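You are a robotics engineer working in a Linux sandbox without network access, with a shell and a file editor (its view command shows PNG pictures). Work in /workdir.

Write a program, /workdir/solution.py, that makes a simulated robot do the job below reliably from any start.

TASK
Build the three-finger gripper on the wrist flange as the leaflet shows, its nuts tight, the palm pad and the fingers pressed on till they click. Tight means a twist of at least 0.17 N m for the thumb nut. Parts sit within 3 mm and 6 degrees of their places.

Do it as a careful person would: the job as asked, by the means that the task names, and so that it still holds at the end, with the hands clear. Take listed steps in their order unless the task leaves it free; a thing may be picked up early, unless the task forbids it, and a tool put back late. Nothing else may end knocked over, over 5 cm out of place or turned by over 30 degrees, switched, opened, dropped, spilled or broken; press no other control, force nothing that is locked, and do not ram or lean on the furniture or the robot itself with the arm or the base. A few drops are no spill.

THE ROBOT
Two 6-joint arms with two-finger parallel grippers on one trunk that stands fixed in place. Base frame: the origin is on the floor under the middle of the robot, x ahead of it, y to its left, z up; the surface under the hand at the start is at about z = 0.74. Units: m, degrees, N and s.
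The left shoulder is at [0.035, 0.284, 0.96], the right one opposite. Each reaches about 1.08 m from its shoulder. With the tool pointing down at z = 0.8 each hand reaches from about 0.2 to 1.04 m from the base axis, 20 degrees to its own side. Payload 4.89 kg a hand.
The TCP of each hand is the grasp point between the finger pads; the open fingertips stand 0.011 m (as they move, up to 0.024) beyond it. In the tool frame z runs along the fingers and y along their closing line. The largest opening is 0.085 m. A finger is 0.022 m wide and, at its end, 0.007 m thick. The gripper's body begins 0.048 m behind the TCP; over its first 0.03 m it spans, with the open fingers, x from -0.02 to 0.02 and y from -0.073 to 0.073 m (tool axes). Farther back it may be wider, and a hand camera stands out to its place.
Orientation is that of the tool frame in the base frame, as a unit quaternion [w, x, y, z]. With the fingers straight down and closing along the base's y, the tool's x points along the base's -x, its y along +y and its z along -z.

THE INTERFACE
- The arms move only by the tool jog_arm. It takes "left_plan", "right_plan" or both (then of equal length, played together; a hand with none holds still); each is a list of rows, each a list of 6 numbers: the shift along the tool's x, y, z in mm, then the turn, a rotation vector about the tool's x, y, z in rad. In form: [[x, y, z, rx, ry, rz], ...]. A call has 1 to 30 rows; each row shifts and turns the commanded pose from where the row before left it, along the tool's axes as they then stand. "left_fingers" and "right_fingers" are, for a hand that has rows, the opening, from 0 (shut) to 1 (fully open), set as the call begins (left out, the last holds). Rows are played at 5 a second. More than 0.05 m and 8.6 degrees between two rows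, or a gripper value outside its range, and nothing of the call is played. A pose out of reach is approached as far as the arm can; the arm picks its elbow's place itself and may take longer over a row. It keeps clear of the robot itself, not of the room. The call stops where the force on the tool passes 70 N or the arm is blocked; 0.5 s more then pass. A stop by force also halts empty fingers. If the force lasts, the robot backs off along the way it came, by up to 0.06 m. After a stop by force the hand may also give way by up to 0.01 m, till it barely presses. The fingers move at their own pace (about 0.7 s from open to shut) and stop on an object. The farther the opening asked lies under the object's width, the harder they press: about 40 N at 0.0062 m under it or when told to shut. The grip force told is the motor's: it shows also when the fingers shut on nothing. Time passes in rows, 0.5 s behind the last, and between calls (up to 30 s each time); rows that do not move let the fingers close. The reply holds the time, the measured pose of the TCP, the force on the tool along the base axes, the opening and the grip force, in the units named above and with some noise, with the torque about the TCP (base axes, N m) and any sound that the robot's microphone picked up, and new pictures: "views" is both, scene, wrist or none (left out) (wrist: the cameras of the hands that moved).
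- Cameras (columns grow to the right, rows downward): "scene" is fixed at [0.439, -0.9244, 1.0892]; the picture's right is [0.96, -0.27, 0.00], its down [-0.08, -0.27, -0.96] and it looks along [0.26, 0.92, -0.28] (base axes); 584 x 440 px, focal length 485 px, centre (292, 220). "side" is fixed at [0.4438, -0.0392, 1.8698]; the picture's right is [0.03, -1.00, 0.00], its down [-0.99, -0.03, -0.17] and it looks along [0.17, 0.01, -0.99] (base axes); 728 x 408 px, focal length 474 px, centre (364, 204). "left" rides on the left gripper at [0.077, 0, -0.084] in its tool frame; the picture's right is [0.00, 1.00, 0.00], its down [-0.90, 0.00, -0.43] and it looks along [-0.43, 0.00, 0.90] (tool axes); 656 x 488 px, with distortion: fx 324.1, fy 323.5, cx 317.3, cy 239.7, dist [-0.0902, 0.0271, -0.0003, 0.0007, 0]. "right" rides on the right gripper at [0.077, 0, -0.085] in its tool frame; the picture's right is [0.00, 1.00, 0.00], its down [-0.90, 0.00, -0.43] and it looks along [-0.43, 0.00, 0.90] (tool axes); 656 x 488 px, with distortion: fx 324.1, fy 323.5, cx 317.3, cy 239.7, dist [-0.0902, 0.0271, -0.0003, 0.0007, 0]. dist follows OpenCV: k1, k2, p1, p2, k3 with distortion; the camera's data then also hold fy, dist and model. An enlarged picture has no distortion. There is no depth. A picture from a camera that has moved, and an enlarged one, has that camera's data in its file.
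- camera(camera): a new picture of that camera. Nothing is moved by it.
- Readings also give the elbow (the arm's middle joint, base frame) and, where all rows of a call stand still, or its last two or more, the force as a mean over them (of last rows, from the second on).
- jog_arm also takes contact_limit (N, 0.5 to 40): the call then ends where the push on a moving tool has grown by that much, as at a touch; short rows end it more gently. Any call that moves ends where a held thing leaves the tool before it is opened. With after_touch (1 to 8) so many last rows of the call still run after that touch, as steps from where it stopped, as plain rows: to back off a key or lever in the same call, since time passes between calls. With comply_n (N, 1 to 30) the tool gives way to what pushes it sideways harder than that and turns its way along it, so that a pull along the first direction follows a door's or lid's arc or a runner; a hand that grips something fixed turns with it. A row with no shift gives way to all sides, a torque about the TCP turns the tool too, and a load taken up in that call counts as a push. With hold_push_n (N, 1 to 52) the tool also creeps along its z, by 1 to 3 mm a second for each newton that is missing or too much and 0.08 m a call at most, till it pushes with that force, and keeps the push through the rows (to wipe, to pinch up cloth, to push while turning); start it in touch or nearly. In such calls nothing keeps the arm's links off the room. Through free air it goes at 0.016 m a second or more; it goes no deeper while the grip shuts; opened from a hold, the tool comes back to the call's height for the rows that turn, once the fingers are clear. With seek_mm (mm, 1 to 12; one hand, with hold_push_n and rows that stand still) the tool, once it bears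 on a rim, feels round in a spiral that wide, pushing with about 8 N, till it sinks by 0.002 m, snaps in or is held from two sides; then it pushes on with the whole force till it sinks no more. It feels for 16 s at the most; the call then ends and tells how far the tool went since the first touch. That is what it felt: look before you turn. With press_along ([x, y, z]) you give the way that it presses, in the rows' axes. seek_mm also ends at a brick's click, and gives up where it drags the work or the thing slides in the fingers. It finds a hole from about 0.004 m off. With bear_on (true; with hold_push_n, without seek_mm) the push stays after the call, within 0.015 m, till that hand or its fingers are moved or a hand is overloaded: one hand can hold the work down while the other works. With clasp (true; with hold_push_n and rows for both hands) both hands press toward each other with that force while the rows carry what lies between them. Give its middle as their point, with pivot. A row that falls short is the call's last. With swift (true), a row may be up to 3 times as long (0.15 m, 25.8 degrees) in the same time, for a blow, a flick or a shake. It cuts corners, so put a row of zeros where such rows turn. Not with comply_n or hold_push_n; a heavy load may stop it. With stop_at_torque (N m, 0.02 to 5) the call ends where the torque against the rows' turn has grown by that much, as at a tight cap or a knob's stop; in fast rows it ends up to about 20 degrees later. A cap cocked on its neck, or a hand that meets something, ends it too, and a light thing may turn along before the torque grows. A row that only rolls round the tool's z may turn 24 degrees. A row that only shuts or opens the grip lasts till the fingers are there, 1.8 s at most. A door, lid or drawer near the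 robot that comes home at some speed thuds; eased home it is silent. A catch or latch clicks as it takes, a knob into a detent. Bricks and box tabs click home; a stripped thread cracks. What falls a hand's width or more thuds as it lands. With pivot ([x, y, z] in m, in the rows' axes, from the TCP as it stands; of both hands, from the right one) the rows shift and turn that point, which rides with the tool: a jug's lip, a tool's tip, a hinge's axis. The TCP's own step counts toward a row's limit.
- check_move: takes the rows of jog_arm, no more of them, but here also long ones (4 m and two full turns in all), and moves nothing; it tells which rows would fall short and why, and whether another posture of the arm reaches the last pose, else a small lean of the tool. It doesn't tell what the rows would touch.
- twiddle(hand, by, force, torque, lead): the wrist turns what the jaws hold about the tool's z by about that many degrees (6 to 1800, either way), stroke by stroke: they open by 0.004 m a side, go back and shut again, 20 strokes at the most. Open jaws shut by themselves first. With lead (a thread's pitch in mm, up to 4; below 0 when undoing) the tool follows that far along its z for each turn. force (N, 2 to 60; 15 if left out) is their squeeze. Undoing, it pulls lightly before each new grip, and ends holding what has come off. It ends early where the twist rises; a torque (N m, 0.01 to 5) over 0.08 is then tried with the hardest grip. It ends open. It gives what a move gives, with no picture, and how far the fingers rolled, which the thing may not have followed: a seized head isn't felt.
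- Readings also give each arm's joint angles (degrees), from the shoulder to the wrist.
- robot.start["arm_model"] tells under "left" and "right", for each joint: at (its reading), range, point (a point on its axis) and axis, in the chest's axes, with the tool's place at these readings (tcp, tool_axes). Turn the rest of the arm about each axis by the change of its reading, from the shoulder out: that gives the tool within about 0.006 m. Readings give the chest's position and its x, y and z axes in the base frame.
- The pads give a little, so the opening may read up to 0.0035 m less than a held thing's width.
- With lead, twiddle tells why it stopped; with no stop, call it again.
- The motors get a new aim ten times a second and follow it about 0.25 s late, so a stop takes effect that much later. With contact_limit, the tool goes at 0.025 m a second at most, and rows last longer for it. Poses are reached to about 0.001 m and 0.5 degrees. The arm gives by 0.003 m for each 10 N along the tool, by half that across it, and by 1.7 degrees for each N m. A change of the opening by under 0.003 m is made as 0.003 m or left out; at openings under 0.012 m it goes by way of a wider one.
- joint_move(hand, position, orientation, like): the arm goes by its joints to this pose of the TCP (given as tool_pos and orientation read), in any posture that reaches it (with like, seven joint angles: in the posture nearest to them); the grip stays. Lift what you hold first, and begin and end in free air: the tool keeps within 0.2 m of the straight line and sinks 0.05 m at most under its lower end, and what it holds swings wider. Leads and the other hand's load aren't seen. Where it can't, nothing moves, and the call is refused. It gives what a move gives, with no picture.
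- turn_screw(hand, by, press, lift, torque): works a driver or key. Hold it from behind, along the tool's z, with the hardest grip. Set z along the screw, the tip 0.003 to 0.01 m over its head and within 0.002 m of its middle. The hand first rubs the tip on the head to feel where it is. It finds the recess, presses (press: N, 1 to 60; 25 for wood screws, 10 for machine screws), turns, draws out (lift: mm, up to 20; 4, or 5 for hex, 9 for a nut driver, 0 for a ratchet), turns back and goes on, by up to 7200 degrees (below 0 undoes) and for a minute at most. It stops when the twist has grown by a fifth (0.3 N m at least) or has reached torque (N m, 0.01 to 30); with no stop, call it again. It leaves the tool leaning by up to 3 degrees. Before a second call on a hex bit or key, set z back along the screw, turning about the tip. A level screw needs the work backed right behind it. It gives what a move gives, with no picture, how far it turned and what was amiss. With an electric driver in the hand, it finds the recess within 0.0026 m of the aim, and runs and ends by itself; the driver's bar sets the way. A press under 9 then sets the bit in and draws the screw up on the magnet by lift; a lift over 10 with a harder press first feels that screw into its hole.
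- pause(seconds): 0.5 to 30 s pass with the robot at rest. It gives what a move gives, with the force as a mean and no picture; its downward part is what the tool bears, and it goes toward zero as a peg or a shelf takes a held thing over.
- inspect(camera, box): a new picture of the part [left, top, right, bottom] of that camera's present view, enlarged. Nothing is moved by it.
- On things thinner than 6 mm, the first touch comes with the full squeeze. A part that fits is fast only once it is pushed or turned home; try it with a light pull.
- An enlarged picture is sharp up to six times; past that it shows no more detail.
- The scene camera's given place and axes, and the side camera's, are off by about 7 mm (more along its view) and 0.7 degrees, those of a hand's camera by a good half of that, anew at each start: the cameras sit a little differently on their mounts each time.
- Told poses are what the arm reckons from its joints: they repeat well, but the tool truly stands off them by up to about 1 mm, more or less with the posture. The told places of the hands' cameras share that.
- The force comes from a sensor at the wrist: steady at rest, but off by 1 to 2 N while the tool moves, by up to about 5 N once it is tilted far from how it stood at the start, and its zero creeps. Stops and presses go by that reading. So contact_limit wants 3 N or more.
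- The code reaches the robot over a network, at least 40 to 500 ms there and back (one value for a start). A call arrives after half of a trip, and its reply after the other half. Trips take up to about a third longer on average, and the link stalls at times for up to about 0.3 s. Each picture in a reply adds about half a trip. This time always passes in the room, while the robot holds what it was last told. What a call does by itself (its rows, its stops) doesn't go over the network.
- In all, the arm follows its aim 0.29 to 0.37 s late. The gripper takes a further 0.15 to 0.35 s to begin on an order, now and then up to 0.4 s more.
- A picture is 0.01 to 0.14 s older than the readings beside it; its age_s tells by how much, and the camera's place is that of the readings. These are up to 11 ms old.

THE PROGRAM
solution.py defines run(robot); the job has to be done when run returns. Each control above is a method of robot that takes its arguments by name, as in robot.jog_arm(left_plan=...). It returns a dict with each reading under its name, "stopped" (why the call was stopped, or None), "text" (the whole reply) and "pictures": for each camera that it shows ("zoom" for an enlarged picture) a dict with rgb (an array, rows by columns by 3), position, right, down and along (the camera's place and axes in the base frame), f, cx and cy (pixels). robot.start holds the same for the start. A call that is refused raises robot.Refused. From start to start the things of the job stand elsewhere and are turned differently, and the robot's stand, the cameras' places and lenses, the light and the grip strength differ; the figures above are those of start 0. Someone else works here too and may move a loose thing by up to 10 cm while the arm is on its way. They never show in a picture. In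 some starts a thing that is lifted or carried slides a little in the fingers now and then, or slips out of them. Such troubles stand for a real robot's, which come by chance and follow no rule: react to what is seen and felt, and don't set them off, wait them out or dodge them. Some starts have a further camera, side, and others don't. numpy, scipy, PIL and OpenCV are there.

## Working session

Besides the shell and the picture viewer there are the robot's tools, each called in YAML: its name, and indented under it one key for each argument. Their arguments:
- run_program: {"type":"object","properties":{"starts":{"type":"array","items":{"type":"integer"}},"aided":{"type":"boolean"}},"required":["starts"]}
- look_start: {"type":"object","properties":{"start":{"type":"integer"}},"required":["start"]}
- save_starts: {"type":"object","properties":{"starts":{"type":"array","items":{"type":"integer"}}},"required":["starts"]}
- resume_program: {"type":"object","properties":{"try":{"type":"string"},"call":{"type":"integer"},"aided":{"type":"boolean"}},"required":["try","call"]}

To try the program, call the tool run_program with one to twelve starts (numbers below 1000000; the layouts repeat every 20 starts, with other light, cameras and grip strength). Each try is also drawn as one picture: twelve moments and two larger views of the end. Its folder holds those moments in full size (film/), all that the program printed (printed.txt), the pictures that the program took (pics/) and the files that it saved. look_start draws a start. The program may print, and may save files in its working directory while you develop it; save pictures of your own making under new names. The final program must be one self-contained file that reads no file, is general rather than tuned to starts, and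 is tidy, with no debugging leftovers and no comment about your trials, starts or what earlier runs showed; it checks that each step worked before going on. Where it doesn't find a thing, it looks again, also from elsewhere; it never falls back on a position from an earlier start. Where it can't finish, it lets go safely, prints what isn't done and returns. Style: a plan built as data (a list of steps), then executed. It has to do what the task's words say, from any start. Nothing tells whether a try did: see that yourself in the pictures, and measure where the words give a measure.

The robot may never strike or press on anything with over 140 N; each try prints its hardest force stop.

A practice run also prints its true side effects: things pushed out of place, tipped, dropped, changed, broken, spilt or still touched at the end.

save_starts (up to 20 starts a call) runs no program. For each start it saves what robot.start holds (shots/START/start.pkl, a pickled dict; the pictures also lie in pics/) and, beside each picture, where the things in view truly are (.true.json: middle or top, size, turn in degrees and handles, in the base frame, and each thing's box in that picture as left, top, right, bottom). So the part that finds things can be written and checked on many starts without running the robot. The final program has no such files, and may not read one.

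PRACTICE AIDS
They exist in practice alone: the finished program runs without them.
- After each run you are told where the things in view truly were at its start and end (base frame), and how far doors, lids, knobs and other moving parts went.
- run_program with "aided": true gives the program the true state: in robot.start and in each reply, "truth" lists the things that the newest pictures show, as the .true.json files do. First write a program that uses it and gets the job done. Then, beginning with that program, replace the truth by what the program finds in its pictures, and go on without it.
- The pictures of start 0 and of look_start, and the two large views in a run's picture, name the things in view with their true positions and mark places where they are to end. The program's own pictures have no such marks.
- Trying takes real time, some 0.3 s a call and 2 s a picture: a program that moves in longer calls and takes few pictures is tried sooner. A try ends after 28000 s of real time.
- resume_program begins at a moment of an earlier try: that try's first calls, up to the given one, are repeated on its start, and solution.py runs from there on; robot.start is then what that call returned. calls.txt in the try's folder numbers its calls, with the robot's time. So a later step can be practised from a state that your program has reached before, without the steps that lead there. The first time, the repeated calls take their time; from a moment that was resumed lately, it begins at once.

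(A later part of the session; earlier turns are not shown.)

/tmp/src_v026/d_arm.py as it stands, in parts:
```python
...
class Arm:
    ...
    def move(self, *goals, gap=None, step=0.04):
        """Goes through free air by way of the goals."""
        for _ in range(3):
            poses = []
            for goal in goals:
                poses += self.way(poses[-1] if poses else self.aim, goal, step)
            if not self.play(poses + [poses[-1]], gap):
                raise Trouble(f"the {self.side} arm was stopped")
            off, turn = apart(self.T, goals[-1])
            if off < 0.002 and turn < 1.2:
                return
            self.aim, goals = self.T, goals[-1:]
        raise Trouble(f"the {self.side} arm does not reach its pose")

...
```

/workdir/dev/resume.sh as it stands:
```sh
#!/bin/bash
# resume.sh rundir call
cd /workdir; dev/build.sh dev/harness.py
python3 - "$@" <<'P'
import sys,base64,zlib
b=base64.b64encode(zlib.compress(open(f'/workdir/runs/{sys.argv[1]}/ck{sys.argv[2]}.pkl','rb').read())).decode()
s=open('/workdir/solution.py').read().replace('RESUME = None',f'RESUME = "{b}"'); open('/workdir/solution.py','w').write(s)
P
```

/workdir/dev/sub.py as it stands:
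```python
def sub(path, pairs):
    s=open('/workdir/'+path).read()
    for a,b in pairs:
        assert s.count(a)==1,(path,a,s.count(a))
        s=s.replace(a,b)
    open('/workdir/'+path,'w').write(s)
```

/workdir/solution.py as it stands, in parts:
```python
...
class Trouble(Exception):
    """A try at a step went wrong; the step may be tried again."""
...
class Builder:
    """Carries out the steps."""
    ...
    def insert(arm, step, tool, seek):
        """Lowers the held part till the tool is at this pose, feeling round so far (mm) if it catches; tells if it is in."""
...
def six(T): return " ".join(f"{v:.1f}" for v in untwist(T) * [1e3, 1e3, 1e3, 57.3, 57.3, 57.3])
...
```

run_program:
  starts: [42,45,48,50,51,52,55,57,58,59]

```text
start 42: the program ran to its end; ended at 2747 s after 1035 calls; force stops 0; side effects: none; picture: runs/027_start42/film.png
truly, at the start (base frame, m): servo motor middle [0.616, 0.289, 0.761], turned -139.0 degrees; spacer sleeve middle [0.737, 0.222, 0.754], turned -20.0 degrees; spacer sleeve middle [0.511, 0.507, 0.754], turned 133.0 degrees; spacer sleeve middle [0.796, 0.213, 0.754], turned -173.0 degrees; guide plate middle [0.508, 0.187, 0.752], turned -179.0 degrees; cam disc middle [0.799, 0.311, 0.749], turned 119.0 degrees; finger slider middle [0.607, 0.2, 0.75], turned -76.0 degrees; finger slider middle [0.776, -0.267, 0.756], turned 30.0 degrees; finger slider middle [0.721, -0.099, 0.756], turned 69.0 degrees; cover plate middle [0.905, -0.222, 0.751], turned -95.0 degrees; thumb nut middle [0.828, -0.121, 0.749], turned 106.0 degrees; thumb nut middle [0.52, -0.279, 0.749], turned -79.0 degrees; thumb nut middle [0.791, -0.196, 0.749], turned 84.0 degrees; palm pad middle [0.475, -0.183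, 0.748], turned 50.0 degrees; gripper finger middle [0.836, -0.029, 0.75], turned -95.0 degrees; gripper finger middle [0.743, 0.061, 0.758], turned -107.0 degrees
truly, at the end (base frame, m): servo motor middle [0.687, 0.089, 0.781], turned -90.0 degrees; spacer sleeve middle [0.699, 0.048, 0.774], turned 73.0 degrees; spacer sleeve middle [0.627, 0.091, 0.774], turned 135.0 degrees; spacer sleeve middle [0.699, 0.132, 0.774], turned 117.0 degrees; guide plate middle [0.676, 0.09, 0.801], turned 150.0 degrees; cam disc middle [0.675, 0.089, 0.803], turned 29.0 degrees; finger slider middle [0.656, 0.056, 0.814], turned 150.0 degrees; finger slider middle [0.657, 0.122, 0.814], turned 30.0 degrees; finger slider middle [0.714, 0.09, 0.814], turned -90.0 degrees; cover plate middle [0.675, 0.09, 0.824], turned -90.0 degrees; thumb nut middle [0.699, 0.048, 0.828], turned 95.0 degrees; thumb nut middle [0.627, 0.09, 0.828], turned 27.0 degrees; thumb nut middle [0.699, 0.132, 0.828], turned -170.0 degrees; palm pad middle [0.675, 0.09, 0.833], turned -28.0 degrees; gripper finger middle [0.717, 0.09, 0.86], turned -90.0 degrees; gripper finger middle [0.654, 0.054, 0.86], turned 150.0 degrees
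servo: it slipped out of the jaws
servo: it slipped out of the jaws
sleeve: it slipped out of the jaws
sleeve: it slipped out of the jaws
slider: it slipped out of the jaws
cover: it slipped out of the jaws
pad: it slipped out of the jaws
finger: it slipped out of the jaws
finger: it slipped out of the jaws
The gripper is built.
real 3759 s cpu 787 rss 372

start 45: the program ran to its end; ended at 1848 s after 680 calls; force stops 0; side effects: none; picture: runs/027_start45/film.png
truly, at the start (base frame, m): servo motor middle [0.436, -0.076, 0.761], turned 10.0 degrees; spacer sleeve middle [0.652, 0.178, 0.754], turned -179.0 degrees; spacer sleeve middle [0.484, 0.302, 0.754], turned 118.0 degrees; spacer sleeve middle [0.526, 0.264, 0.754], turned 40.0 degrees; guide plate middle [0.526, 0.141, 0.752], turned 134.0 degrees; cam disc middle [0.624, 0.291, 0.749], turned -95.0 degrees; finger slider middle [0.507, 0.007, 0.756], turned 132.0 degrees; finger slider middle [0.429, -0.247, 0.756], turned -94.0 degrees; finger slider middle [0.569, -0.1, 0.76], turned 8.0 degrees; cover plate middle [0.723, -0.224, 0.751], turned -89.0 degrees; thumb nut middle [0.775, -0.359, 0.749], turned -50.0 degrees; thumb nut middle [0.735, -0.094, 0.749], turned 54.0 degrees; thumb nut middle [0.705, -0.321, 0.749], turned 153.0 degrees; palm pad middle [0.454, -0.377, 0.748], turned 30.0 degrees; gripper finger middle [0.728, 0.005, 0.754], turned 44.0 degrees; gripper finger middle [0.658, -0.378, 0.75], turned -171.0 degrees
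truly, at the end (base frame, m): servo motor middle [0.637, -0.009, 0.781], turned -90.0 degrees; spacer sleeve middle [0.577, -0.01, 0.774], turned -175.0 degrees; spacer sleeve middle [0.649, 0.032, 0.774], turned 176.0 degrees; spacer sleeve middle [0.649, -0.051, 0.774], turned -38.0 degrees; guide plate middle [0.625, -0.01, 0.801], turned 150.0 degrees; cam disc middle [0.625, -0.009, 0.803], turned -91.0 degrees; finger slider middle [0.607, -0.042, 0.814], turned 151.0 degrees; finger slider middle [0.606, 0.024, 0.814], turned 31.0 degrees; finger slider middle [0.664, -0.009, 0.814], turned -90.0 degrees; cover plate middle [0.625, -0.009, 0.824], turned -90.0 degrees; thumb nut middle [0.577, -0.01, 0.828], turned -7.0 degrees; thumb nut middle [0.649, -0.051, 0.828], turned 94.0 degrees; thumb nut middle [0.649, 0.032, 0.828], turned 135.0 degrees; palm pad middle [0.625, -0.009, 0.833], turned 42.0 degrees; gripper finger middle [0.605, -0.044, 0.86], turned 151.0 degrees; gripper finger middle [0.667, -0.009, 0.86], turned -90.0 degrees
servo: it slipped out of the jaws
servo: it slipped out of the jaws
servo: it slipped out of the jaws
cover: it slipped out of the jaws
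cover: it slipped out of the jaws
nut: it slipped out of the jaws
nut: it slipped out of the jaws
finger: it slipped out of the jaws
The gripper is built.
real 3041 s cpu 446 rss 335

start 48: the program ran to its end; ended at 1706 s after 502 calls; force stops 0; side effects: none; picture: runs/027_start48/film.png
truly, at the start (base frame, m): servo motor middle [0.735, -0.061, 0.761], turned 151.0 degrees; spacer sleeve middle [0.441, 0.226, 0.754], turned 127.0 degrees; spacer sleeve middle [0.554, 0.042, 0.754], turned -104.0 degrees; spacer sleeve middle [0.796, 0.211, 0.754], turned 65.0 degrees; guide plate middle [0.697, 0.09, 0.752], turned 118.0 degrees; cam disc middle [0.76, 0.342, 0.749], turned 104.0 degrees; finger slider middle [0.454, -0.144, 0.756], turned 94.0 degrees; finger slider middle [0.691, -0.363, 0.756], turned -87.0 degrees; finger slider middle [0.446, -0.307, 0.756], turned 114.0 degrees; cover plate middle [0.711, -0.244, 0.751], turned -99.0 degrees; thumb nut middle [0.919, -0.316, 0.749], turned 4.0 degrees; thumb nut middle [0.521, -0.098, 0.749], turned 116.0 degrees; thumb nut middle [0.739, -0.37, 0.749], turned -137.0 degrees; palm pad middle [0.706, -0.425, 0.748], turned 140.0 degrees; gripper finger middle [0.771, -0.128, 0.75], turned -179.0 degrees; gripper finger middle [0.837, -0.338, 0.75], turned 133.0 degrees
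truly, at the end (base frame, m): servo motor middle [0.637, -0.06, 0.781], turned -90.0 degrees; spacer sleeve middle [0.577, -0.06, 0.774], turned 122.0 degrees; spacer sleeve middle [0.649, -0.019, 0.774], turned -95.0 degrees; spacer sleeve middle [0.649, -0.102, 0.774], turned -78.0 degrees; guide plate middle [0.626, -0.06, 0.801], turned 150.0 degrees; cam disc middle [0.625, -0.06, 0.803], turned 148.0 degrees; finger slider middle [0.606, -0.094, 0.814], turned 150.0 degrees; finger slider middle [0.606, -0.027, 0.814], turned 30.0 degrees; finger slider middle [0.664, -0.06, 0.814], turned -91.0 degrees; cover plate middle [0.625, -0.059, 0.824], turned -90.0 degrees; thumb nut middle [0.608, -0.074, 0.831], turned -154.0 degrees; thumb nut middle [0.649, -0.101, 0.828], turned 92.0 degrees; thumb nut middle [0.649, -0.018, 0.828], turned -31.0 degrees; palm pad middle [0.706, -0.425, 0.748], turned 140.0 degrees; gripper finger middle [0.771, -0.128, 0.75], turned -179.0 degrees; gripper finger middle [0.837, -0.338, 0.75], turned 133.0 degrees
sleeve: it is no longer where it was
sleeve: it slipped out of the jaws
guide: it slipped out of the jaws
cam: it slipped out of the jaws
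nut: it slipped out of the jaws
nut: there is no way to take it
nut: there is no way to take it
nut: there is no way to take it
nut: there is no way to take it
nut: there is no way to take it
nut: there is no way to take it
nut: there is no way to take it
nut: there is no way to take it
nut: there is no way to take it
Stopped: the nut could not be built in. Not built in: nut, pad, finger, finger, finger.
real 2542 s cpu 440 rss 334

start 50: the program ran to its end; ended at 748 s after 352 calls; force stops 0; side effects: none; picture: runs/027_start50/film.png
truly, at the start (base frame, m): servo motor middle [0.453, -0.003, 0.761], turned 3.0 degrees; spacer sleeve middle [0.372, 0.359, 0.754], turned 152.0 degrees; spacer sleeve middle [0.431, 0.119, 0.754], turned 43.0 degrees; spacer sleeve middle [0.6, 0.426, 0.754], turned -82.0 degrees; guide plate middle [0.599, 0.232, 0.752], turned 167.0 degrees; cam disc middle [0.689, 0.375, 0.749], turned 64.0 degrees; finger slider middle [0.813, -0.158, 0.756], turned -22.0 degrees; finger slider middle [0.388, -0.03, 0.756], turned 107.0 degrees; finger slider middle [0.385, -0.13, 0.756], turned -130.0 degrees; cover plate middle [0.654, -0.082, 0.751], turned -101.0 degrees; thumb nut middle [0.653, -0.29, 0.749], turned -88.0 degrees; thumb nut middle [0.595, -0.217, 0.749], turned -120.0 degrees; thumb nut middle [0.654, -0.204, 0.749], turned -154.0 degrees; palm pad middle [0.727, -0.201, 0.748], turned -13.0 degrees; gripper finger middle [0.456, 0.229, 0.75], turned 42.0 degrees; gripper finger middle [0.411, -0.302, 0.75], turned -107.0 degrees
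truly, at the end (base frame, m): servo motor middle [0.587, 0.09, 0.781], turned -90.0 degrees; spacer sleeve middle [0.526, 0.09, 0.774], turned 150.0 degrees; spacer sleeve middle [0.599, 0.131, 0.774], turned 119.0 degrees; spacer sleeve middle [0.567, 0.3, 0.76], turned 76.0 degrees; guide plate middle [0.584, 0.348, 0.752], turned 2.0 degrees; cam disc middle [0.689, 0.375, 0.749], turned 64.0 degrees; finger slider middle [0.813, -0.158, 0.756], turned -22.0 degrees; finger slider middle [0.388, -0.03, 0.756], turned 107.0 degrees; finger slider middle [0.385, -0.13, 0.756], turned -130.0 degrees; cover plate middle [0.654, -0.082, 0.751], turned -101.0 degrees; thumb nut middle [0.653, -0.29, 0.749], turned -88.0 degrees; thumb nut middle [0.595, -0.217, 0.749], turned -120.0 degrees; thumb nut middle [0.654, -0.204, 0.749], turned -154.0 degrees; palm pad middle [0.727, -0.201, 0.748], turned -13.0 degrees; gripper finger middle [0.456, 0.229, 0.75], turned 42.0 degrees; gripper finger middle [0.411, -0.302, 0.75], turned -107.0 degrees
servo: it slipped out of the jaws
sleeve: the jaws did not close on it
sleeve: it is no longer where it was
sleeve: it slipped out of the jaws
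sleeve: it slipped out of the jaws
sleeve: it is no longer where it was
sleeve: the hand met something on its way to it
sleeve: the hand met something on its way to it
sleeve: the hand met something on its way to it
sleeve: the hand met something on its way to it
sleeve: the hand met something on its way to it
sleeve: the hand met something on its way to it
sleeve: the hand met something on its way to it
sleeve: the hand met something on its way to it
sleeve: the hand met something on its way to it
Stopped: the sleeve could not be built in. Not built in: sleeve, guide, cam, slider, slider, slider, cover, nut, nut, nut, pad, finger, finger, finger.
real 1378 s cpu 241 rss 331

start 51: the program ran to its end; ended at 956 s after 443 calls; force stops 0; side effects: none; picture: runs/027_start51/film.png
truly, at the start (base frame, m): servo motor middle [0.494, 0.27, 0.761], turned 12.0 degrees; spacer sleeve middle [0.777, -0.015, 0.754], turned -16.0 degrees; spacer sleeve middle [0.526, -0.042, 0.754], turned -152.0 degrees; spacer sleeve middle [0.49, 0.172, 0.754], turned -144.0 degrees; guide plate middle [0.697, 0.108, 0.752], turned 43.0 degrees; cam disc middle [0.727, 0.307, 0.749], turned -63.0 degrees; finger slider middle [0.467, 0.024, 0.756], turned -136.0 degrees; finger slider middle [0.464, -0.116, 0.756], turned -113.0 degrees; finger slider middle [0.695, -0.432, 0.756], turned -95.0 degrees; cover plate middle [0.767, -0.109, 0.751], turned -90.0 degrees; thumb nut middle [0.432, -0.277, 0.749], turned -10.0 degrees; thumb nut middle [0.784, -0.386, 0.749], turned -62.0 degrees; thumb nut middle [0.837, -0.356, 0.749], turned -49.0 degrees; palm pad middle [0.544, -0.455, 0.748], turned -69.0 degrees; gripper finger middle [0.732, -0.296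, 0.75], turned 72.0 degrees; gripper finger middle [0.561, -0.145, 0.756], turned -90.0 degrees
truly, at the end (base frame, m): servo motor middle [0.637, -0.06, 0.781], turned -90.0 degrees; spacer sleeve middle [0.649, -0.101, 0.774], turned -56.0 degrees; spacer sleeve middle [0.576, -0.06, 0.774], turned -153.0 degrees; spacer sleeve middle [0.649, -0.018, 0.774], turned -34.0 degrees; guide plate middle [0.625, -0.06, 0.801], turned 30.0 degrees; cam disc middle [0.625, -0.059, 0.803], turned -90.0 degrees; finger slider middle [0.607, -0.093, 0.814], turned 150.0 degrees; finger slider middle [0.662, -0.059, 0.814], turned -92.0 degrees; finger slider middle [0.606, -0.027, 0.814], turned 30.0 degrees; cover plate middle [0.695, -0.105, 0.794], turned -96.0 degrees; thumb nut middle [0.432, -0.277, 0.749], turned -10.0 degrees; thumb nut middle [0.784, -0.386, 0.749], turned -62.0 degrees; thumb nut middle [0.837, -0.356, 0.749], turned -49.0 degrees; palm pad middle [0.544, -0.455, 0.748], turned -69.0 degrees; gripper finger middle [0.732, -0.296, 0.75], turned 72.0 degrees; gripper finger middle [0.609, 0.239, 0.78], turned -90.0 degrees
sleeve: it slipped out of the jaws
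cam: the jaws did not close on it
cam: it is no longer where it was
cam: it slipped out of the jaws at its seat
cover: it slipped out of the jaws
Stopped: a cover is nowhere to be seen. Not built in: cover, nut, nut, nut, pad, finger, finger, finger.
real 1444 s cpu 197 rss 389

start 52: the program ran to its end; ended at 2035 s after 720 calls; force stops 0; side effects: none; picture: runs/027_start52/film.png
truly, at the start (base frame, m): servo motor middle [0.432, -0.166, 0.761], turned 150.0 degrees; spacer sleeve middle [0.457, 0.382, 0.754], turned -59.0 degrees; spacer sleeve middle [0.694, 0.253, 0.754], turned 86.0 degrees; spacer sleeve middle [0.628, 0.351, 0.754], turned 82.0 degrees; guide plate middle [0.711, 0.153, 0.752], turned 97.0 degrees; cam disc middle [0.466, 0.237, 0.749], turned -147.0 degrees; finger slider middle [0.52, 0.088, 0.756], turned -129.0 degrees; finger slider middle [0.438, 0.036, 0.756], turned 108.0 degrees; finger slider middle [0.434, -0.372, 0.756], turned 155.0 degrees; cover plate middle [0.721, -0.212, 0.751], turned -95.0 degrees; thumb nut middle [0.868, -0.306, 0.749], turned -135.0 degrees; thumb nut middle [0.517, -0.381, 0.749], turned 15.0 degrees; thumb nut middle [0.565, -0.097, 0.749], turned -57.0 degrees; palm pad middle [0.723, -0.379, 0.748], turned 170.0 degrees; gripper finger middle [0.805, -0.368, 0.75], turned -88.0 degrees; gripper finger middle [0.778, 0.01, 0.75], turned 151.0 degrees
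truly, at the end (base frame, m): servo motor middle [0.637, -0.01, 0.781], turned -90.0 degrees; spacer sleeve middle [0.649, 0.032, 0.774], turned -17.0 degrees; spacer sleeve middle [0.576, -0.01, 0.774], turned 87.0 degrees; spacer sleeve middle [0.649, -0.052, 0.774], turned 6.0 degrees; guide plate middle [0.625, -0.009, 0.801], turned 30.0 degrees; cam disc middle [0.625, -0.01, 0.803], turned -91.0 degrees; finger slider middle [0.606, -0.043, 0.814], turned 150.0 degrees; finger slider middle [0.606, 0.024, 0.814], turned 30.0 degrees; finger slider middle [0.664, -0.009, 0.814], turned -90.0 degrees; cover plate middle [0.625, -0.009, 0.824], turned -90.0 degrees; thumb nut middle [0.649, 0.032, 0.828], turned -155.0 degrees; thumb nut middle [0.649, -0.052, 0.828], turned 21.0 degrees; thumb nut middle [0.577, -0.01, 0.828], turned 115.0 degrees; palm pad middle [0.625, -0.009, 0.833], turned 173.0 degrees; gripper finger middle [0.605, 0.026, 0.86], turned 30.0 degrees; gripper finger middle [0.605, -0.045, 0.86], turned 150.0 degrees
guide: it slipped out of the jaws
guide: it slipped out of the jaws
guide: it slipped out of the jaws
slider: it slipped out of the jaws
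cover: it slipped out of the jaws
cover: it slipped out of the jaws
nut: it slipped out of the jaws
nut: it slipped out of the jaws
finger: it slipped out of the jaws
The gripper is built.
real 3034 s cpu 403 rss 335

start 55: the program ran to its end; ended at 1758 s after 626 calls; force stops 0; side effects: none; picture: runs/027_start55/film.png
truly, at the start (base frame, m): servo motor middle [0.51, 0.259, 0.761], turned 89.0 degrees; spacer sleeve middle [0.551, 0.013, 0.754], turned -66.0 degrees; spacer sleeve middle [0.484, 0.191, 0.754], turned 26.0 degrees; spacer sleeve middle [0.807, 0.281, 0.754], turned -96.0 degrees; guide plate middle [0.643, 0.277, 0.752], turned 162.0 degrees; cam disc middle [0.574, 0.131, 0.749], turned -141.0 degrees; finger slider middle [0.791, 0.1, 0.756], turned -42.0 degrees; finger slider middle [0.911, -0.365, 0.756], turned -85.0 degrees; finger slider middle [0.644, -0.38, 0.756], turned 52.0 degrees; cover plate middle [0.747, -0.193, 0.751], turned -96.0 degrees; thumb nut middle [0.732, -0.347, 0.749], turned 146.0 degrees; thumb nut middle [0.47, -0.419, 0.749], turned 52.0 degrees; thumb nut middle [0.613, -0.121, 0.749], turned -135.0 degrees; palm pad middle [0.48, -0.29, 0.748], turned -115.0 degrees; gripper finger middle [0.531, -0.084, 0.75], turned -119.0 degrees; gripper finger middle [0.828, 0.015, 0.75], turned -97.0 degrees
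truly, at the end (base frame, m): servo motor middle [0.687, -0.01, 0.781], turned -90.0 degrees; spacer sleeve middle [0.627, -0.011, 0.774], turned -51.0 degrees; spacer sleeve middle [0.699, -0.052, 0.774], turned -15.0 degrees; spacer sleeve middle [0.699, 0.032, 0.774], turned -166.0 degrees; guide plate middle [0.676, -0.01, 0.801], turned 150.0 degrees; cam disc middle [0.676, -0.01, 0.803], turned 148.0 degrees; finger slider middle [0.714, -0.01, 0.814], turned -90.0 degrees; finger slider middle [0.656, -0.043, 0.814], turned 150.0 degrees; finger slider middle [0.657, 0.023, 0.814], turned 30.0 degrees; cover plate middle [0.675, -0.009, 0.824], turned -90.0 degrees; thumb nut middle [0.627, -0.01, 0.828], turned 129.0 degrees; thumb nut middle [0.699, 0.032, 0.828], turned 28.0 degrees; thumb nut middle [0.699, -0.052, 0.828], turned 90.0 degrees; palm pad middle [0.675, -0.009, 0.833], turned -128.0 degrees; gripper finger middle [0.655, 0.026, 0.86], turned 30.0 degrees; gripper finger middle [0.655, -0.046, 0.86], turned 150.0 degrees
servo: it slipped out of the jaws
sleeve: it slipped out of the jaws
sleeve: it slipped out of the jaws
guide: it slipped out of the jaws
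The gripper is built.
real 2785 s cpu 282 rss 420

start 57: the program ran to its end; ended at 1939 s after 630 calls; force stops 0; side effects: none; picture: runs/027_start57/film.png
truly, at the start (base frame, m): servo motor middle [0.53, -0.01, 0.761], turned 138.0 degrees; spacer sleeve middle [0.552, 0.307, 0.754], turned -128.0 degrees; spacer sleeve middle [0.894, 0.004, 0.754], turned 47.0 degrees; spacer sleeve middle [0.676, 0.246, 0.754], turned 106.0 degrees; guide plate middle [0.803, 0.203, 0.752], turned -89.0 degrees; cam disc middle [0.725, 0.415, 0.749], turned 115.0 degrees; finger slider middle [0.579, -0.348, 0.756], turned 23.0 degrees; finger slider middle [0.625, 0.234, 0.756], turned -32.0 degrees; finger slider middle [0.631, -0.028, 0.758], turned 131.0 degrees; cover plate middle [0.835, -0.14, 0.751], turned -79.0 degrees; thumb nut middle [0.697, 0.161, 0.749], turned -121.0 degrees; thumb nut middle [0.753, -0.286, 0.749], turned -84.0 degrees; thumb nut middle [1.016, -0.355, 0.749], turned 92.0 degrees; palm pad middle [0.682, -0.333, 0.748], turned 133.0 degrees; gripper finger middle [0.62, 0.068, 0.753], turned -153.0 degrees; gripper finger middle [0.816, -0.289, 0.75], turned -101.0 degrees
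truly, at the end (base frame, m): servo motor middle [0.737, 0.04, 0.781], turned -90.0 degrees; spacer sleeve middle [0.75, -0.001, 0.774], turned 178.0 degrees; spacer sleeve middle [0.75, 0.082, 0.774], turned -12.0 degrees; spacer sleeve middle [0.678, 0.04, 0.774], turned 108.0 degrees; guide plate middle [0.725, 0.041, 0.801], turned -90.0 degrees; cam disc middle [0.726, 0.04, 0.803], turned 150.0 degrees; finger slider middle [0.764, 0.041, 0.814], turned -90.0 degrees; finger slider middle [0.707, 0.072, 0.814], turned 29.0 degrees; finger slider middle [0.706, 0.008, 0.814], turned 149.0 degrees; cover plate middle [0.725, 0.041, 0.824], turned -90.0 degrees; thumb nut middle [0.749, -0.001, 0.828], turned -141.0 degrees; thumb nut middle [0.749, 0.082, 0.828], turned -47.0 degrees; thumb nut middle [0.677, 0.04, 0.828], turned 105.0 degrees; palm pad middle [0.725, 0.041, 0.833], turned -150.0 degrees; gripper finger middle [0.706, 0.075, 0.86], turned 29.0 degrees; gripper finger middle [0.767, 0.041, 0.86], turned -90.0 degrees
servo: it is no longer where it was
servo: it slipped out of the jaws
sleeve: it slipped out of the jaws
guide: it slipped out of the jaws
nut: it slipped out of the jaws
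nut: it slipped out of the jaws
finger: there is no way to take it
finger: there is no way to take it
finger: there is no way to take it
finger: there is no way to take it
finger: there is no way to take it
finger: there is no way to take it
finger: there is no way to take it
finger: there is no way to take it
finger: there is no way to take it
finger: there is no way to take it
Stopped: the finger could not be built in. Not built in: finger.
real 3061 s cpu 481 rss 331

start 58: the program ran to its end; ended at 1949 s after 725 calls; force stops 1, the hardest at 70 N; side effects: none; picture: runs/027_start58/film.png
truly, at the start (base frame, m): servo motor middle [0.529, 0.036, 0.761], turned 152.0 degrees; spacer sleeve middle [0.776, 0.075, 0.754], turned 161.0 degrees; spacer sleeve middle [0.864, 0.299, 0.754], turned 97.0 degrees; spacer sleeve middle [0.886, 0.349, 0.754], turned 42.0 degrees; guide plate middle [0.609, 0.27, 0.752], turned 72.0 degrees; cam disc middle [0.561, 0.415, 0.749], turned 25.0 degrees; finger slider middle [0.752, 0.02, 0.761], turned 130.0 degrees; finger slider middle [0.565, -0.029, 0.756], turned -19.0 degrees; finger slider middle [0.493, -0.199, 0.756], turned -110.0 degrees; cover plate middle [0.76, -0.106, 0.751], turned 31.0 degrees; thumb nut middle [0.781, -0.284, 0.749], turned -137.0 degrees; thumb nut middle [0.618, -0.062, 0.749], turned -163.0 degrees; thumb nut middle [0.598, -0.323, 0.749], turned -96.0 degrees; palm pad middle [0.721, -0.311, 0.748], turned -72.0 degrees; gripper finger middle [0.511, 0.139, 0.75], turned -133.0 degrees; gripper finger middle [0.502, -0.126, 0.75], turned 110.0 degrees
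truly, at the end (base frame, m): servo motor middle [0.687, 0.04, 0.781], turned -90.0 degrees; spacer sleeve middle [0.627, 0.04, 0.774], turned 160.0 degrees; spacer sleeve middle [0.699, 0.081, 0.774], turned 158.0 degrees; spacer sleeve middle [0.699, -0.001, 0.774], turned -31.0 degrees; guide plate middle [0.676, 0.04, 0.801], turned 30.0 degrees; cam disc middle [0.675, 0.04, 0.803], turned 31.0 degrees; finger slider middle [0.712, 0.04, 0.814], turned -91.0 degrees; finger slider middle [0.656, 0.073, 0.814], turned 30.0 degrees; finger slider middle [0.657, 0.007, 0.814], turned 150.0 degrees; cover plate middle [0.675, 0.04, 0.824], turned 30.0 degrees; thumb nut middle [0.627, 0.04, 0.828], turned 167.0 degrees; thumb nut middle [0.699, 0.082, 0.828], turned 176.0 degrees; thumb nut middle [0.699, -0.002, 0.828], turned -112.0 degrees; palm pad middle [0.675, 0.04, 0.833], turned -26.0 degrees; gripper finger middle [0.655, 0.076, 0.86], turned 30.0 degrees; gripper finger middle [0.715, 0.04, 0.86], turned -92.0 degrees
servo: the left arm was stopped
sleeve: it slipped out of the jaws
sleeve: it slipped out of the jaws
guide: it slipped out of the jaws
guide: it slipped out of the jaws
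slider: it slipped out of the jaws
slider: it slipped out of the jaws
nut: it slipped out of the jaws
finger: it slipped out of the jaws
finger: the right arm was stopped
The gripper is built.
real 2963 s cpu 445 rss 335

start 59: the program ran to its end; ended at 2206 s after 818 calls; force stops 1, the hardest at 78 N; side effects: none; picture: runs/027_start59/film.png
truly, at the start (base frame, m): servo motor middle [0.729, 0.195, 0.761], turned 14.0 degrees; spacer sleeve middle [0.538, 0.233, 0.754], turned 99.0 degrees; spacer sleeve middle [0.536, 0.096, 0.754], turned 69.0 degrees; spacer sleeve middle [0.463, 0.415, 0.754], turned -137.0 degrees; guide plate middle [0.622, 0.388, 0.752], turned -59.0 degrees; cam disc middle [0.442, 0.322, 0.749], turned 71.0 degrees; finger slider middle [0.787, 0.044, 0.756], turned 136.0 degrees; finger slider middle [0.506, -0.288, 0.756], turned -153.0 degrees; finger slider middle [0.518, 0.012, 0.756], turned -89.0 degrees; cover plate middle [0.701, -0.054, 0.751], turned -174.0 degrees; thumb nut middle [0.766, -0.199, 0.749], turned -40.0 degrees; thumb nut middle [0.644, -0.153, 0.749], turned 166.0 degrees; thumb nut middle [0.774, 0.103, 0.749], turned 2.0 degrees; palm pad middle [0.751, -0.274, 0.748], turned 159.0 degrees; gripper finger middle [0.777, 0.176, 0.75], turned 57.0 degrees; gripper finger middle [0.466, 0.101, 0.75], turned 132.0 degrees
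truly, at the end (base frame, m): servo motor middle [0.637, 0.09, 0.781], turned -90.0 degrees; spacer sleeve middle [0.577, 0.09, 0.774], turned 102.0 degrees; spacer sleeve middle [0.649, 0.049, 0.774], turned -105.0 degrees; spacer sleeve middle [0.649, 0.132, 0.774], turned -101.0 degrees; guide plate middle [0.626, 0.09, 0.801], turned -90.0 degrees; cam disc middle [0.626, 0.09, 0.803], turned 30.0 degrees; finger slider middle [0.607, 0.058, 0.814], turned 150.0 degrees; finger slider middle [0.606, 0.123, 0.814], turned 30.0 degrees; finger slider middle [0.665, 0.091, 0.814], turned -91.0 degrees; cover plate middle [0.625, 0.09, 0.824], turned 150.0 degrees; thumb nut middle [0.577, 0.09, 0.828], turned 51.0 degrees; thumb nut middle [0.649, 0.132, 0.828], turned 153.0 degrees; thumb nut middle [0.649, 0.048, 0.828], turned -14.0 degrees; palm pad middle [0.625, 0.09, 0.833], turned 151.0 degrees; gripper finger middle [0.605, 0.056, 0.86], turned 150.0 degrees; gripper finger middle [0.605, 0.126, 0.86], turned 30.0 degrees
servo: the left arm was stopped
servo: it slipped out of the jaws
sleeve: it slipped out of the jaws
guide: it slipped out of the jaws
slider: it slipped out of the jaws
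nut: it is no longer where it was
nut: it slipped out of the jaws
pad: it slipped out of the jaws
finger: it slipped out of the jaws
finger: it slipped out of the jaws
finger: it slipped out of the jaws
The gripper is built.
real 3291 s cpu 544 rss 395
```

```bash
cd /workdir && for k in 58 59; do echo == $k; grep -n -B8 -A6 "arm was stopped" runs/027_start$k/log.txt | cut -c1-220; done; grep -c NUMERIC runs/027_*/log.txt
```

```text
== 58
16-[57]    sight nut 0.79 flat 0.71 moved 0.4 0.3 0.9 -1.6 -0.5 10.2 free-flat 2.4 0.4 -2.5 1.4 -6.5 -8.5
17-[60]    sight finger 0.76 flat 0.78 moved 0.2 -0.2 0.3 -0.7 -0.0 -0.7 free-flat 0.4 -1.0 -0.4 -3.6 -0.0 -2.7
18-[62]    sight slider 0.85 flat 0.85 moved 0.0 -0.5 1.2 0.4 -0.2 -0.2 free-flat -0.0 -0.2 0.7 0.5 -0.1 0.0
19-[64]    sight slider 0.82 flat 0.63 moved 0.7 0.4 2.9 -0.1 -0.1 -0.1 free-flat 1.8 0.2 -1.1 0.6 -9.4 -0.8
20-[66]    sight slider 0.80 flat 0.79 moved -0.0 -0.3 0.2 -1.6 0.8 0.8 free-flat 0.1 0.1 0.0 0.4 -0.3 -0.3
21-[69]    sight finger 0.79 flat 0.79 moved -0.1 1.4 0.5 0.7 0.4 -0.6 free-flat -0.0 0.5 0.0 0.2 -0.0 0.0
22-[71]    sight finger 0.70 flat 0.71 moved 1.3 -0.2 0.9 0.3 -1.0 -0.1 free-flat 0.1 0.8 -0.0 -0.4 0.0 0.3
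23-[71] slider: left builds=False tilt 1/9 w 16 at [0.752 0.019 0.763] up 1.0 t 154.9
24:[72] servo: the left arm was stopped
25-[73] slider: left builds=False tilt 14/18 w 14 at [0.752 0.019 0.763] up 1.0 t 159.9
26-[75]    sight slider 0.89 flat 0.61 moved -0.8 -0.7 -0.6 -0.4 -0.0 0.0 free-flat 2.0 0.3 -1.5 0.2 -9.5 -1.5
27-[80]    at grasp 0.1 -0.2 -0.2 0.3 -0.0 -0.0 gap 0.014 [ 0.06 -0.16  0.75] 43.8
28-[83]    load 0.89 0.89 0.2 0.0 0.6 0.3 -0.0 0.0  0.014
29-[85]    down -0.0 -0.6 -0.6 -0.1 0.1 -0.2 [-0.6  0.2  2.7]
30-[88] servo: left builds=True tilt 1/0 w 28 at [0.529 0.035 0.761] up 1.0 t 184.7
--
292-[631]    pushed [0.35 0.65 1.25] 0.3 [-0.05  0.76  8.3 ] stops so far: 1, the hardest at 70 N
293-[632]    pressed 14 -0.8 [-0.18  0.78 12.89] heard: snap | stops so far: 1, the hardest at 70 N
294-[637]    stack 0.70 [ 0.09 -0.51 -0.04]
295-[637]    built 0.81 0.5 -0.2 -0.1 0.0 0.0 0.0 high 0.73 1.1 -0.2 1.8 0.0 -0.5 -0.2 True
296-[637] finger: right builds=False tilt 47/45 w 21 at [ 0.502 -0.126  0.75 ] up -0.03 t 1666.2
297-[641]    sight finger 0.86 flat 0.83 moved -0.2 0.0 -0.1 0.0 -0.1 -0.0 free-flat -0.0 0.7 -0.4 -0.7 0.1 -0.8
298-[646]    at grasp -0.5 -0.0 -0.2 0.0 0.1 0.2 gap 0.0199 [-0.36  2.93  1.6 ] 43.9
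299-[648]    INJECT finger row 17 of 19 [0.499 0.179 0.809]
300:[650] finger: the right arm was stopped
301-[652]    load 0.18 0.35 7.0 0.7 22.0 0.5 23.6 -1.1 SLID 0.0195
302-[654]    down -17.7 1.6 -19.2 -0.2 0.1 0.3 [-0.23  0.64  3.87]
303-[657] finger: left builds=True tilt 0/0 w 18 at [0.515 0.19  0.78 ] up 1.0 t 1789.7
304-[661]    sight finger 0.06 flat 0.09 moved -3.1 6.1 -0.0 -0.0 -0.0 6.8 free-flat 5.4 -1.1 0.0 0.2 -6.0 -5.0
305-[661]    sight finger 0.71 flat 0.72 moved -14.2 -10.3 -0.0 0.0 -0.0 8.7 free-flat 0.1 0.0 0.1 0.0 -0.1 -0.1
306-[661] finger: left builds=True tilt 0/0 w 18 at [0.499 0.197 0.78 ] up 1.0 t 1831.5
== 59
13-[56]    found pad [([0.751, -0.274, 0.748], 0.71), ([0.646, -0.15, 0.741], 0.44), ([0.767, -0.197, 0.743], 0.42)]
14-[56]    found nut [([0.645, -0.153, 0.749], 0.85), ([0.773, 0.102, 0.749], 0.83), ([0.766, -0.199, 0.749], 0.81), ([0.531, 0.572, 0.747], 0.37)]
15-[56]    found sleeve [([0.463, 0.416, 0.751], 0.78), ([0.538, 0.232, 0.754], 0.74), ([0.535, 0.096, 0.754], 0.67), ([0.466, 0.543, 0.746], 0.38), ([0.528, 0.539, 0.753], 0.36)]
16-[60]    sight guide 0.78 flat 0.74 moved 0.2 0.3 -0.9 0.3 0.4 0.2 free-flat -0.1 0.0 1.0 -0.1 -0.0 -0.0
17-[63]    sight finger 0.80 flat 0.78 moved 0.3 -0.6 0.2 -0.4 0.3 -0.3 free-flat -0.2 1.8 -0.1 0.4 0.1 -0.3
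18-[66]    sight sleeve 0.87 flat 0.86 moved 0.5 -0.2 0.1 -0.2 -0.4 3.3 free-flat 0.0 -0.0 -1.5 -0.1 0.5 -1.6
19-[68]    sight finger 0.71 flat 0.70 moved 0.3 1.6 0.3 -0.2 -0.1 0.9 free-flat -0.1 -0.5 -0.2 -1.3 0.2 0.2
20-[68] sleeve: left builds=False tilt 0/0 w 18 at [0.536 0.096 0.754] up 1.0 t 156.0
21:[69] servo: the left arm was stopped
22-[70] sleeve: left builds=False tilt 0/0 w 18 at [0.536 0.096 0.754] up 1.0 t 162.8
23-[72]    sight sleeve 0.84 flat 0.84 moved -0.1 0.3 0.0 -0.0 -0.0 1.0 free-flat -0.2 0.1 0.7 -0.1 -0.1 0.2
24-[77]    at grasp -0.1 0.5 0.2 -0.0 -0.1 0.2 gap 0.0175 [-0.43 -0.04 -0.13] 30.0
25-[79]    INJECT sleeve row 4 of 12 [0.564 0.146 0.826]
26-[81] servo: it slipped out of the jaws
27-[81]    searching {'sleeve': 1} search_changes [0.5922 0.196  0.8101] cpu 77
runs/027_start42/log.txt:0
runs/027_start45/log.txt:0
runs/027_start48/log.txt:0
runs/027_start50/log.txt:0
runs/027_start51/log.txt:0
runs/027_start52/log.txt:0
runs/027_start55/log.txt:0
runs/027_start57/log.txt:0
runs/027_start58/log.txt:0
runs/027_start59/log.txt:0
```

```bash
cd /workdir && for k in 58 59; do echo == $k; sed -n 66,75p runs/027_start$k/calls.txt | cut -c1-420; done; sed -n 646,654p runs/027_start58/calls.txt | cut -c1-400; ls runs/027_start58 | head -20; ls runs/027_start58/film
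```

```text
== 58
66 145.9 s inspect
67 148.9 s jog_arm
68 152.1 s jog_arm
69 152.3 s inspect
70 154.9 s jog_arm
71 155.1 s inspect
72 158.1 s jog_arm
73 159.9 s jog_arm
74 163.9 s jog_arm
75 164.0 s inspect
== 59
66 153.3 s inspect
67 156.0 s jog_arm
68 156.2 s inspect
69 161.0 s jog_arm
70 162.8 s jog_arm
71 166.2 s jog_arm
72 166.4 s inspect
73 167.9 s jog_arm
74 170.3 s jog_arm
75 171.7 s jog_arm
646 1802.3 s jog_arm
647 1804.1 s jog_arm
648 1808.4 s jog_arm
649 1810.3 s jog_arm
650 1812.7 s jog_arm
651 1814.5 s jog_arm
652 1814.6 s inspect
653 1816.2 s jog_arm
654 1818.0 s jog_arm
calls.txt
ck107.pkl
ck126.pkl
ck145.pkl
ck237.pkl
ck294.pkl
ck314.pkl
ck333.pkl
ck372.pkl
ck425.pkl
ck444.pkl
ck465.pkl
ck505.pkl
ck558.pkl
ck582.pkl
ck637.pkl
ck682.pkl
ck71.pkl
d001_sight_nut.jpg
d001_sight_nut.pkl
00_0s.png
01_43s.png
02_95s.png
03_173s.png
04_240s.png
05_375s.png
06_533s.png
07_899s.png
08_1098s.png
09_1359s.png
10_1737s.png
11_1949s.png
```

```bash
cd /workdir && cat > /tmp/e.py <<'E'
import sys; sys.path.insert(0,'dev')
from sub import sub
sub('src/d_arm.py',[('''                raise Trouble(f"the {self.side} arm was stopped")
''','''                print("   STOP", [six(T) for T in goals], self.reply["text"])  # dev
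                raise Trouble(f"the {self.side} arm was stopped")
''')])
E
python /tmp/e.py; ls runs/027_start59/ck* | head -30; dev/resume.sh 027_start59 68 && cat >> solution.py <<'E'

_take = Builder.take
def take(self, move):
    try:
        print("   from", six(move.arm.T), move.arm.joints, [ (a.side, six(a.T)) for a in self.bench.arms])
        return _take(self, move)
    except Trouble:
        for c in ("scene", "side", "left"):
            try: move.arm.robot.camera(camera=c)
            except Exception as e: print("   ", e)
        raise SystemError("halt")
    raise SystemError("halt")
Builder.take = take
E
```

```text
runs/027_start59/ck124.pkl
runs/027_start59/ck143.pkl
runs/027_start59/ck162.pkl
runs/027_start59/ck245.pkl
runs/027_start59/ck284.pkl
runs/027_start59/ck303.pkl
runs/027_start59/ck322.pkl
runs/027_start59/ck421.pkl
runs/027_start59/ck441.pkl
runs/027_start59/ck460.pkl
runs/027_start59/ck483.pkl
runs/027_start59/ck538.pkl
runs/027_start59/ck605.pkl
runs/027_start59/ck647.pkl
runs/027_start59/ck68.pkl
runs/027_start59/ck703.pkl
runs/027_start59/ck741.pkl
```

resume_program:
  try: "027_start59"
  call: 68

```text
start 59: the program ran to its end; ended at 162 s after 4 calls; force stops 1, the hardest at 103 N; side effects: none; picture: runs/028_start59/film.png
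truly, at the start (base frame, m): servo motor middle [0.729, 0.195, 0.761], turned 14.0 degrees; spacer sleeve middle [0.538, 0.233, 0.754], turned 99.0 degrees; spacer sleeve middle [0.536, 0.096, 0.754], turned 69.0 degrees; spacer sleeve middle [0.463, 0.415, 0.754], turned -137.0 degrees; guide plate middle [0.622, 0.388, 0.752], turned -59.0 degrees; cam disc middle [0.442, 0.322, 0.749], turned 71.0 degrees; finger slider middle [0.787, 0.044, 0.756], turned 136.0 degrees; finger slider middle [0.506, -0.288, 0.756], turned -153.0 degrees; finger slider middle [0.518, 0.012, 0.756], turned -89.0 degrees; cover plate middle [0.701, -0.054, 0.751], turned -174.0 degrees; thumb nut middle [0.766, -0.199, 0.749], turned -40.0 degrees; thumb nut middle [0.644, -0.153, 0.749], turned 166.0 degrees; thumb nut middle [0.774, 0.103, 0.749], turned 2.0 degrees; palm pad middle [0.751, -0.274, 0.748], turned 159.0 degrees; gripper finger middle [0.777, 0.176, 0.75], turned 57.0 degrees; gripper finger middle [0.466, 0.101, 0.75], turned 132.0 degrees
truly, at the end (base frame, m): servo motor middle [0.729, 0.195, 0.761], turned 14.0 degrees; spacer sleeve middle [0.538, 0.233, 0.754], turned 99.0 degrees; spacer sleeve middle [0.536, 0.096, 0.754], turned 69.0 degrees; spacer sleeve middle [0.463, 0.415, 0.754], turned -137.0 degrees; guide plate middle [0.622, 0.388, 0.752], turned -59.0 degrees; cam disc middle [0.442, 0.322, 0.749], turned 71.0 degrees; finger slider middle [0.787, 0.044, 0.756], turned 136.0 degrees; finger slider middle [0.506, -0.288, 0.756], turned -153.0 degrees; finger slider middle [0.518, 0.012, 0.756], turned -89.0 degrees; cover plate middle [0.701, -0.054, 0.751], turned -174.0 degrees; thumb nut middle [0.766, -0.199, 0.749], turned -40.0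 degrees; thumb nut middle [0.644, -0.153, 0.749], turned 166.0 degrees; thumb nut middle [0.774, 0.103, 0.749], turned 2.0 degrees; palm pad middle [0.751, -0.274, 0.748], turned 159.0 degrees; gripper finger middle [0.777, 0.176, 0.75], turned 57.0 degrees; gripper finger middle [0.466, 0.101, 0.75], turned 132.0 degrees
^^^^^^^^^^^^^^^^^^^^^^^^^^^^^^^^^^^^^^^^^^^^^
  File "solution.py", line 963, in move
    raise Trouble(f"the {self.side} arm was stopped")
<run_path>.Trouble: the left arm was stopped

During handling of the above exception, another exception occurred:

Traceback (most recent call last):
  File "solution.py", line 1981, in run
    _run(R())
    ~~~~^^^^^
  File "solution.py", line 1903, in run
    builder.do(undone[0])
    ~~~~~~~~~~^^^^^^^^^^^
  File "solution.py", line 1967, in saving
    do(s, step)
    ~~^^^^^^^^^
  File "solution.py", line 1598, in do
    if self.take(move):
       ~~~~~~~~~^^^^^^
  File "solution.py", line 1995, in take
    raise SystemError("halt")
SystemError: halt

real 5 s cpu 2 rss 160
```

```bash
cd /workdir && head -40 runs/028_start59/log.txt | cut -c1-700; ls runs/028_start59/pics | tail -5
```

```text
[68] sleeve: left builds=False tilt 0/0 w 18 at [0.536 0.096 0.754] up 1.0 t 156.2
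[68]    from 814.4 177.5 905.5 0.0 180.0 0.2 [  8.1  45.8  60.4 106.1  90.1   8.1] [('right', '450.0 -500.2 1080.3 0.0 180.0 0.0'), ('left', '814.4 177.5 905.5 0.0 180.0 0.2')]
[69]    STOP ['535.6 95.9 830.4 -2.2 -180.0 0.0'] clock: 160.6
left_tool_pos: [0.5891, 0.1095, 0.8464]
left_orientation: [0.044, -0.006, 0.999, 0.003]
left_ft_force: [5.5, 1.9, -2.3]
left_ft_torque: [0.0, -0.07, 0.06]
left_finger_gap: 0.025
left_gripper_force: 0.0
left_joint angles: [18.6, 26.4, 0.0, 105.4, 136.4, 91.9, 19.2]
left_elbow: [0.2368, 0.353, 1.3408]
right_tool_pos: [0.4501, -0.5002, 1.0802]
right_orientation: [0.0, 0.0, 1.0, 0.0]
right_ft_force: [0.3, 0.0, -0.1]
right_ft_torque: [0.01, 0.04, 0.0]
right_finger_gap: 0.085
right_gripper_force: 0.0
right_joint angles: [-31.3, -15.6, 0.0, 112.5, 96.9, 90.0, -31.2]
right_elbow: [-0.034, -0.3549, 1.369]
left joints allow a turn about the tool's z of: [190.0, -150.0]
chest position: [0.0003, -0.0, 0.96]
chest axes: [[1.0, 0.0, -0.0002], [0.0, 1.0, 0.0], [0.0002, 0.0, 1.0]]
stops so far: 1, the hardest at 103 N
stopped in row 9 (left hand): the force on the tool passed its limit at 103 N (the readings are from after the stop); the commanded pose is now the measured one
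[72] ^^^^^^^^^^^^^^^^^^^^^^^^^^^^^^^^^^^^^^^^^^^^^
  File "solution.py", line 963, in move
    raise Trouble(f"the {self.side} arm was stopped")
<run_path>.Trouble: the left arm was stopped

During handling of the above exception, another exception occurred:

Traceback (most recent call last):
  File "solution.py", line 1981, in run
    _run(R())
    ~~~~^^^^^
  File "solution.py", line 1903, in run
    builder.do(undone[0])
    ~~~~~~~~~~^^^^^^^^^^^
  File "solution.py", line 1967, in saving
    do(s, step)
089_scene.png
090_side.json
090_side.png
091_left.json
091_left.png
```

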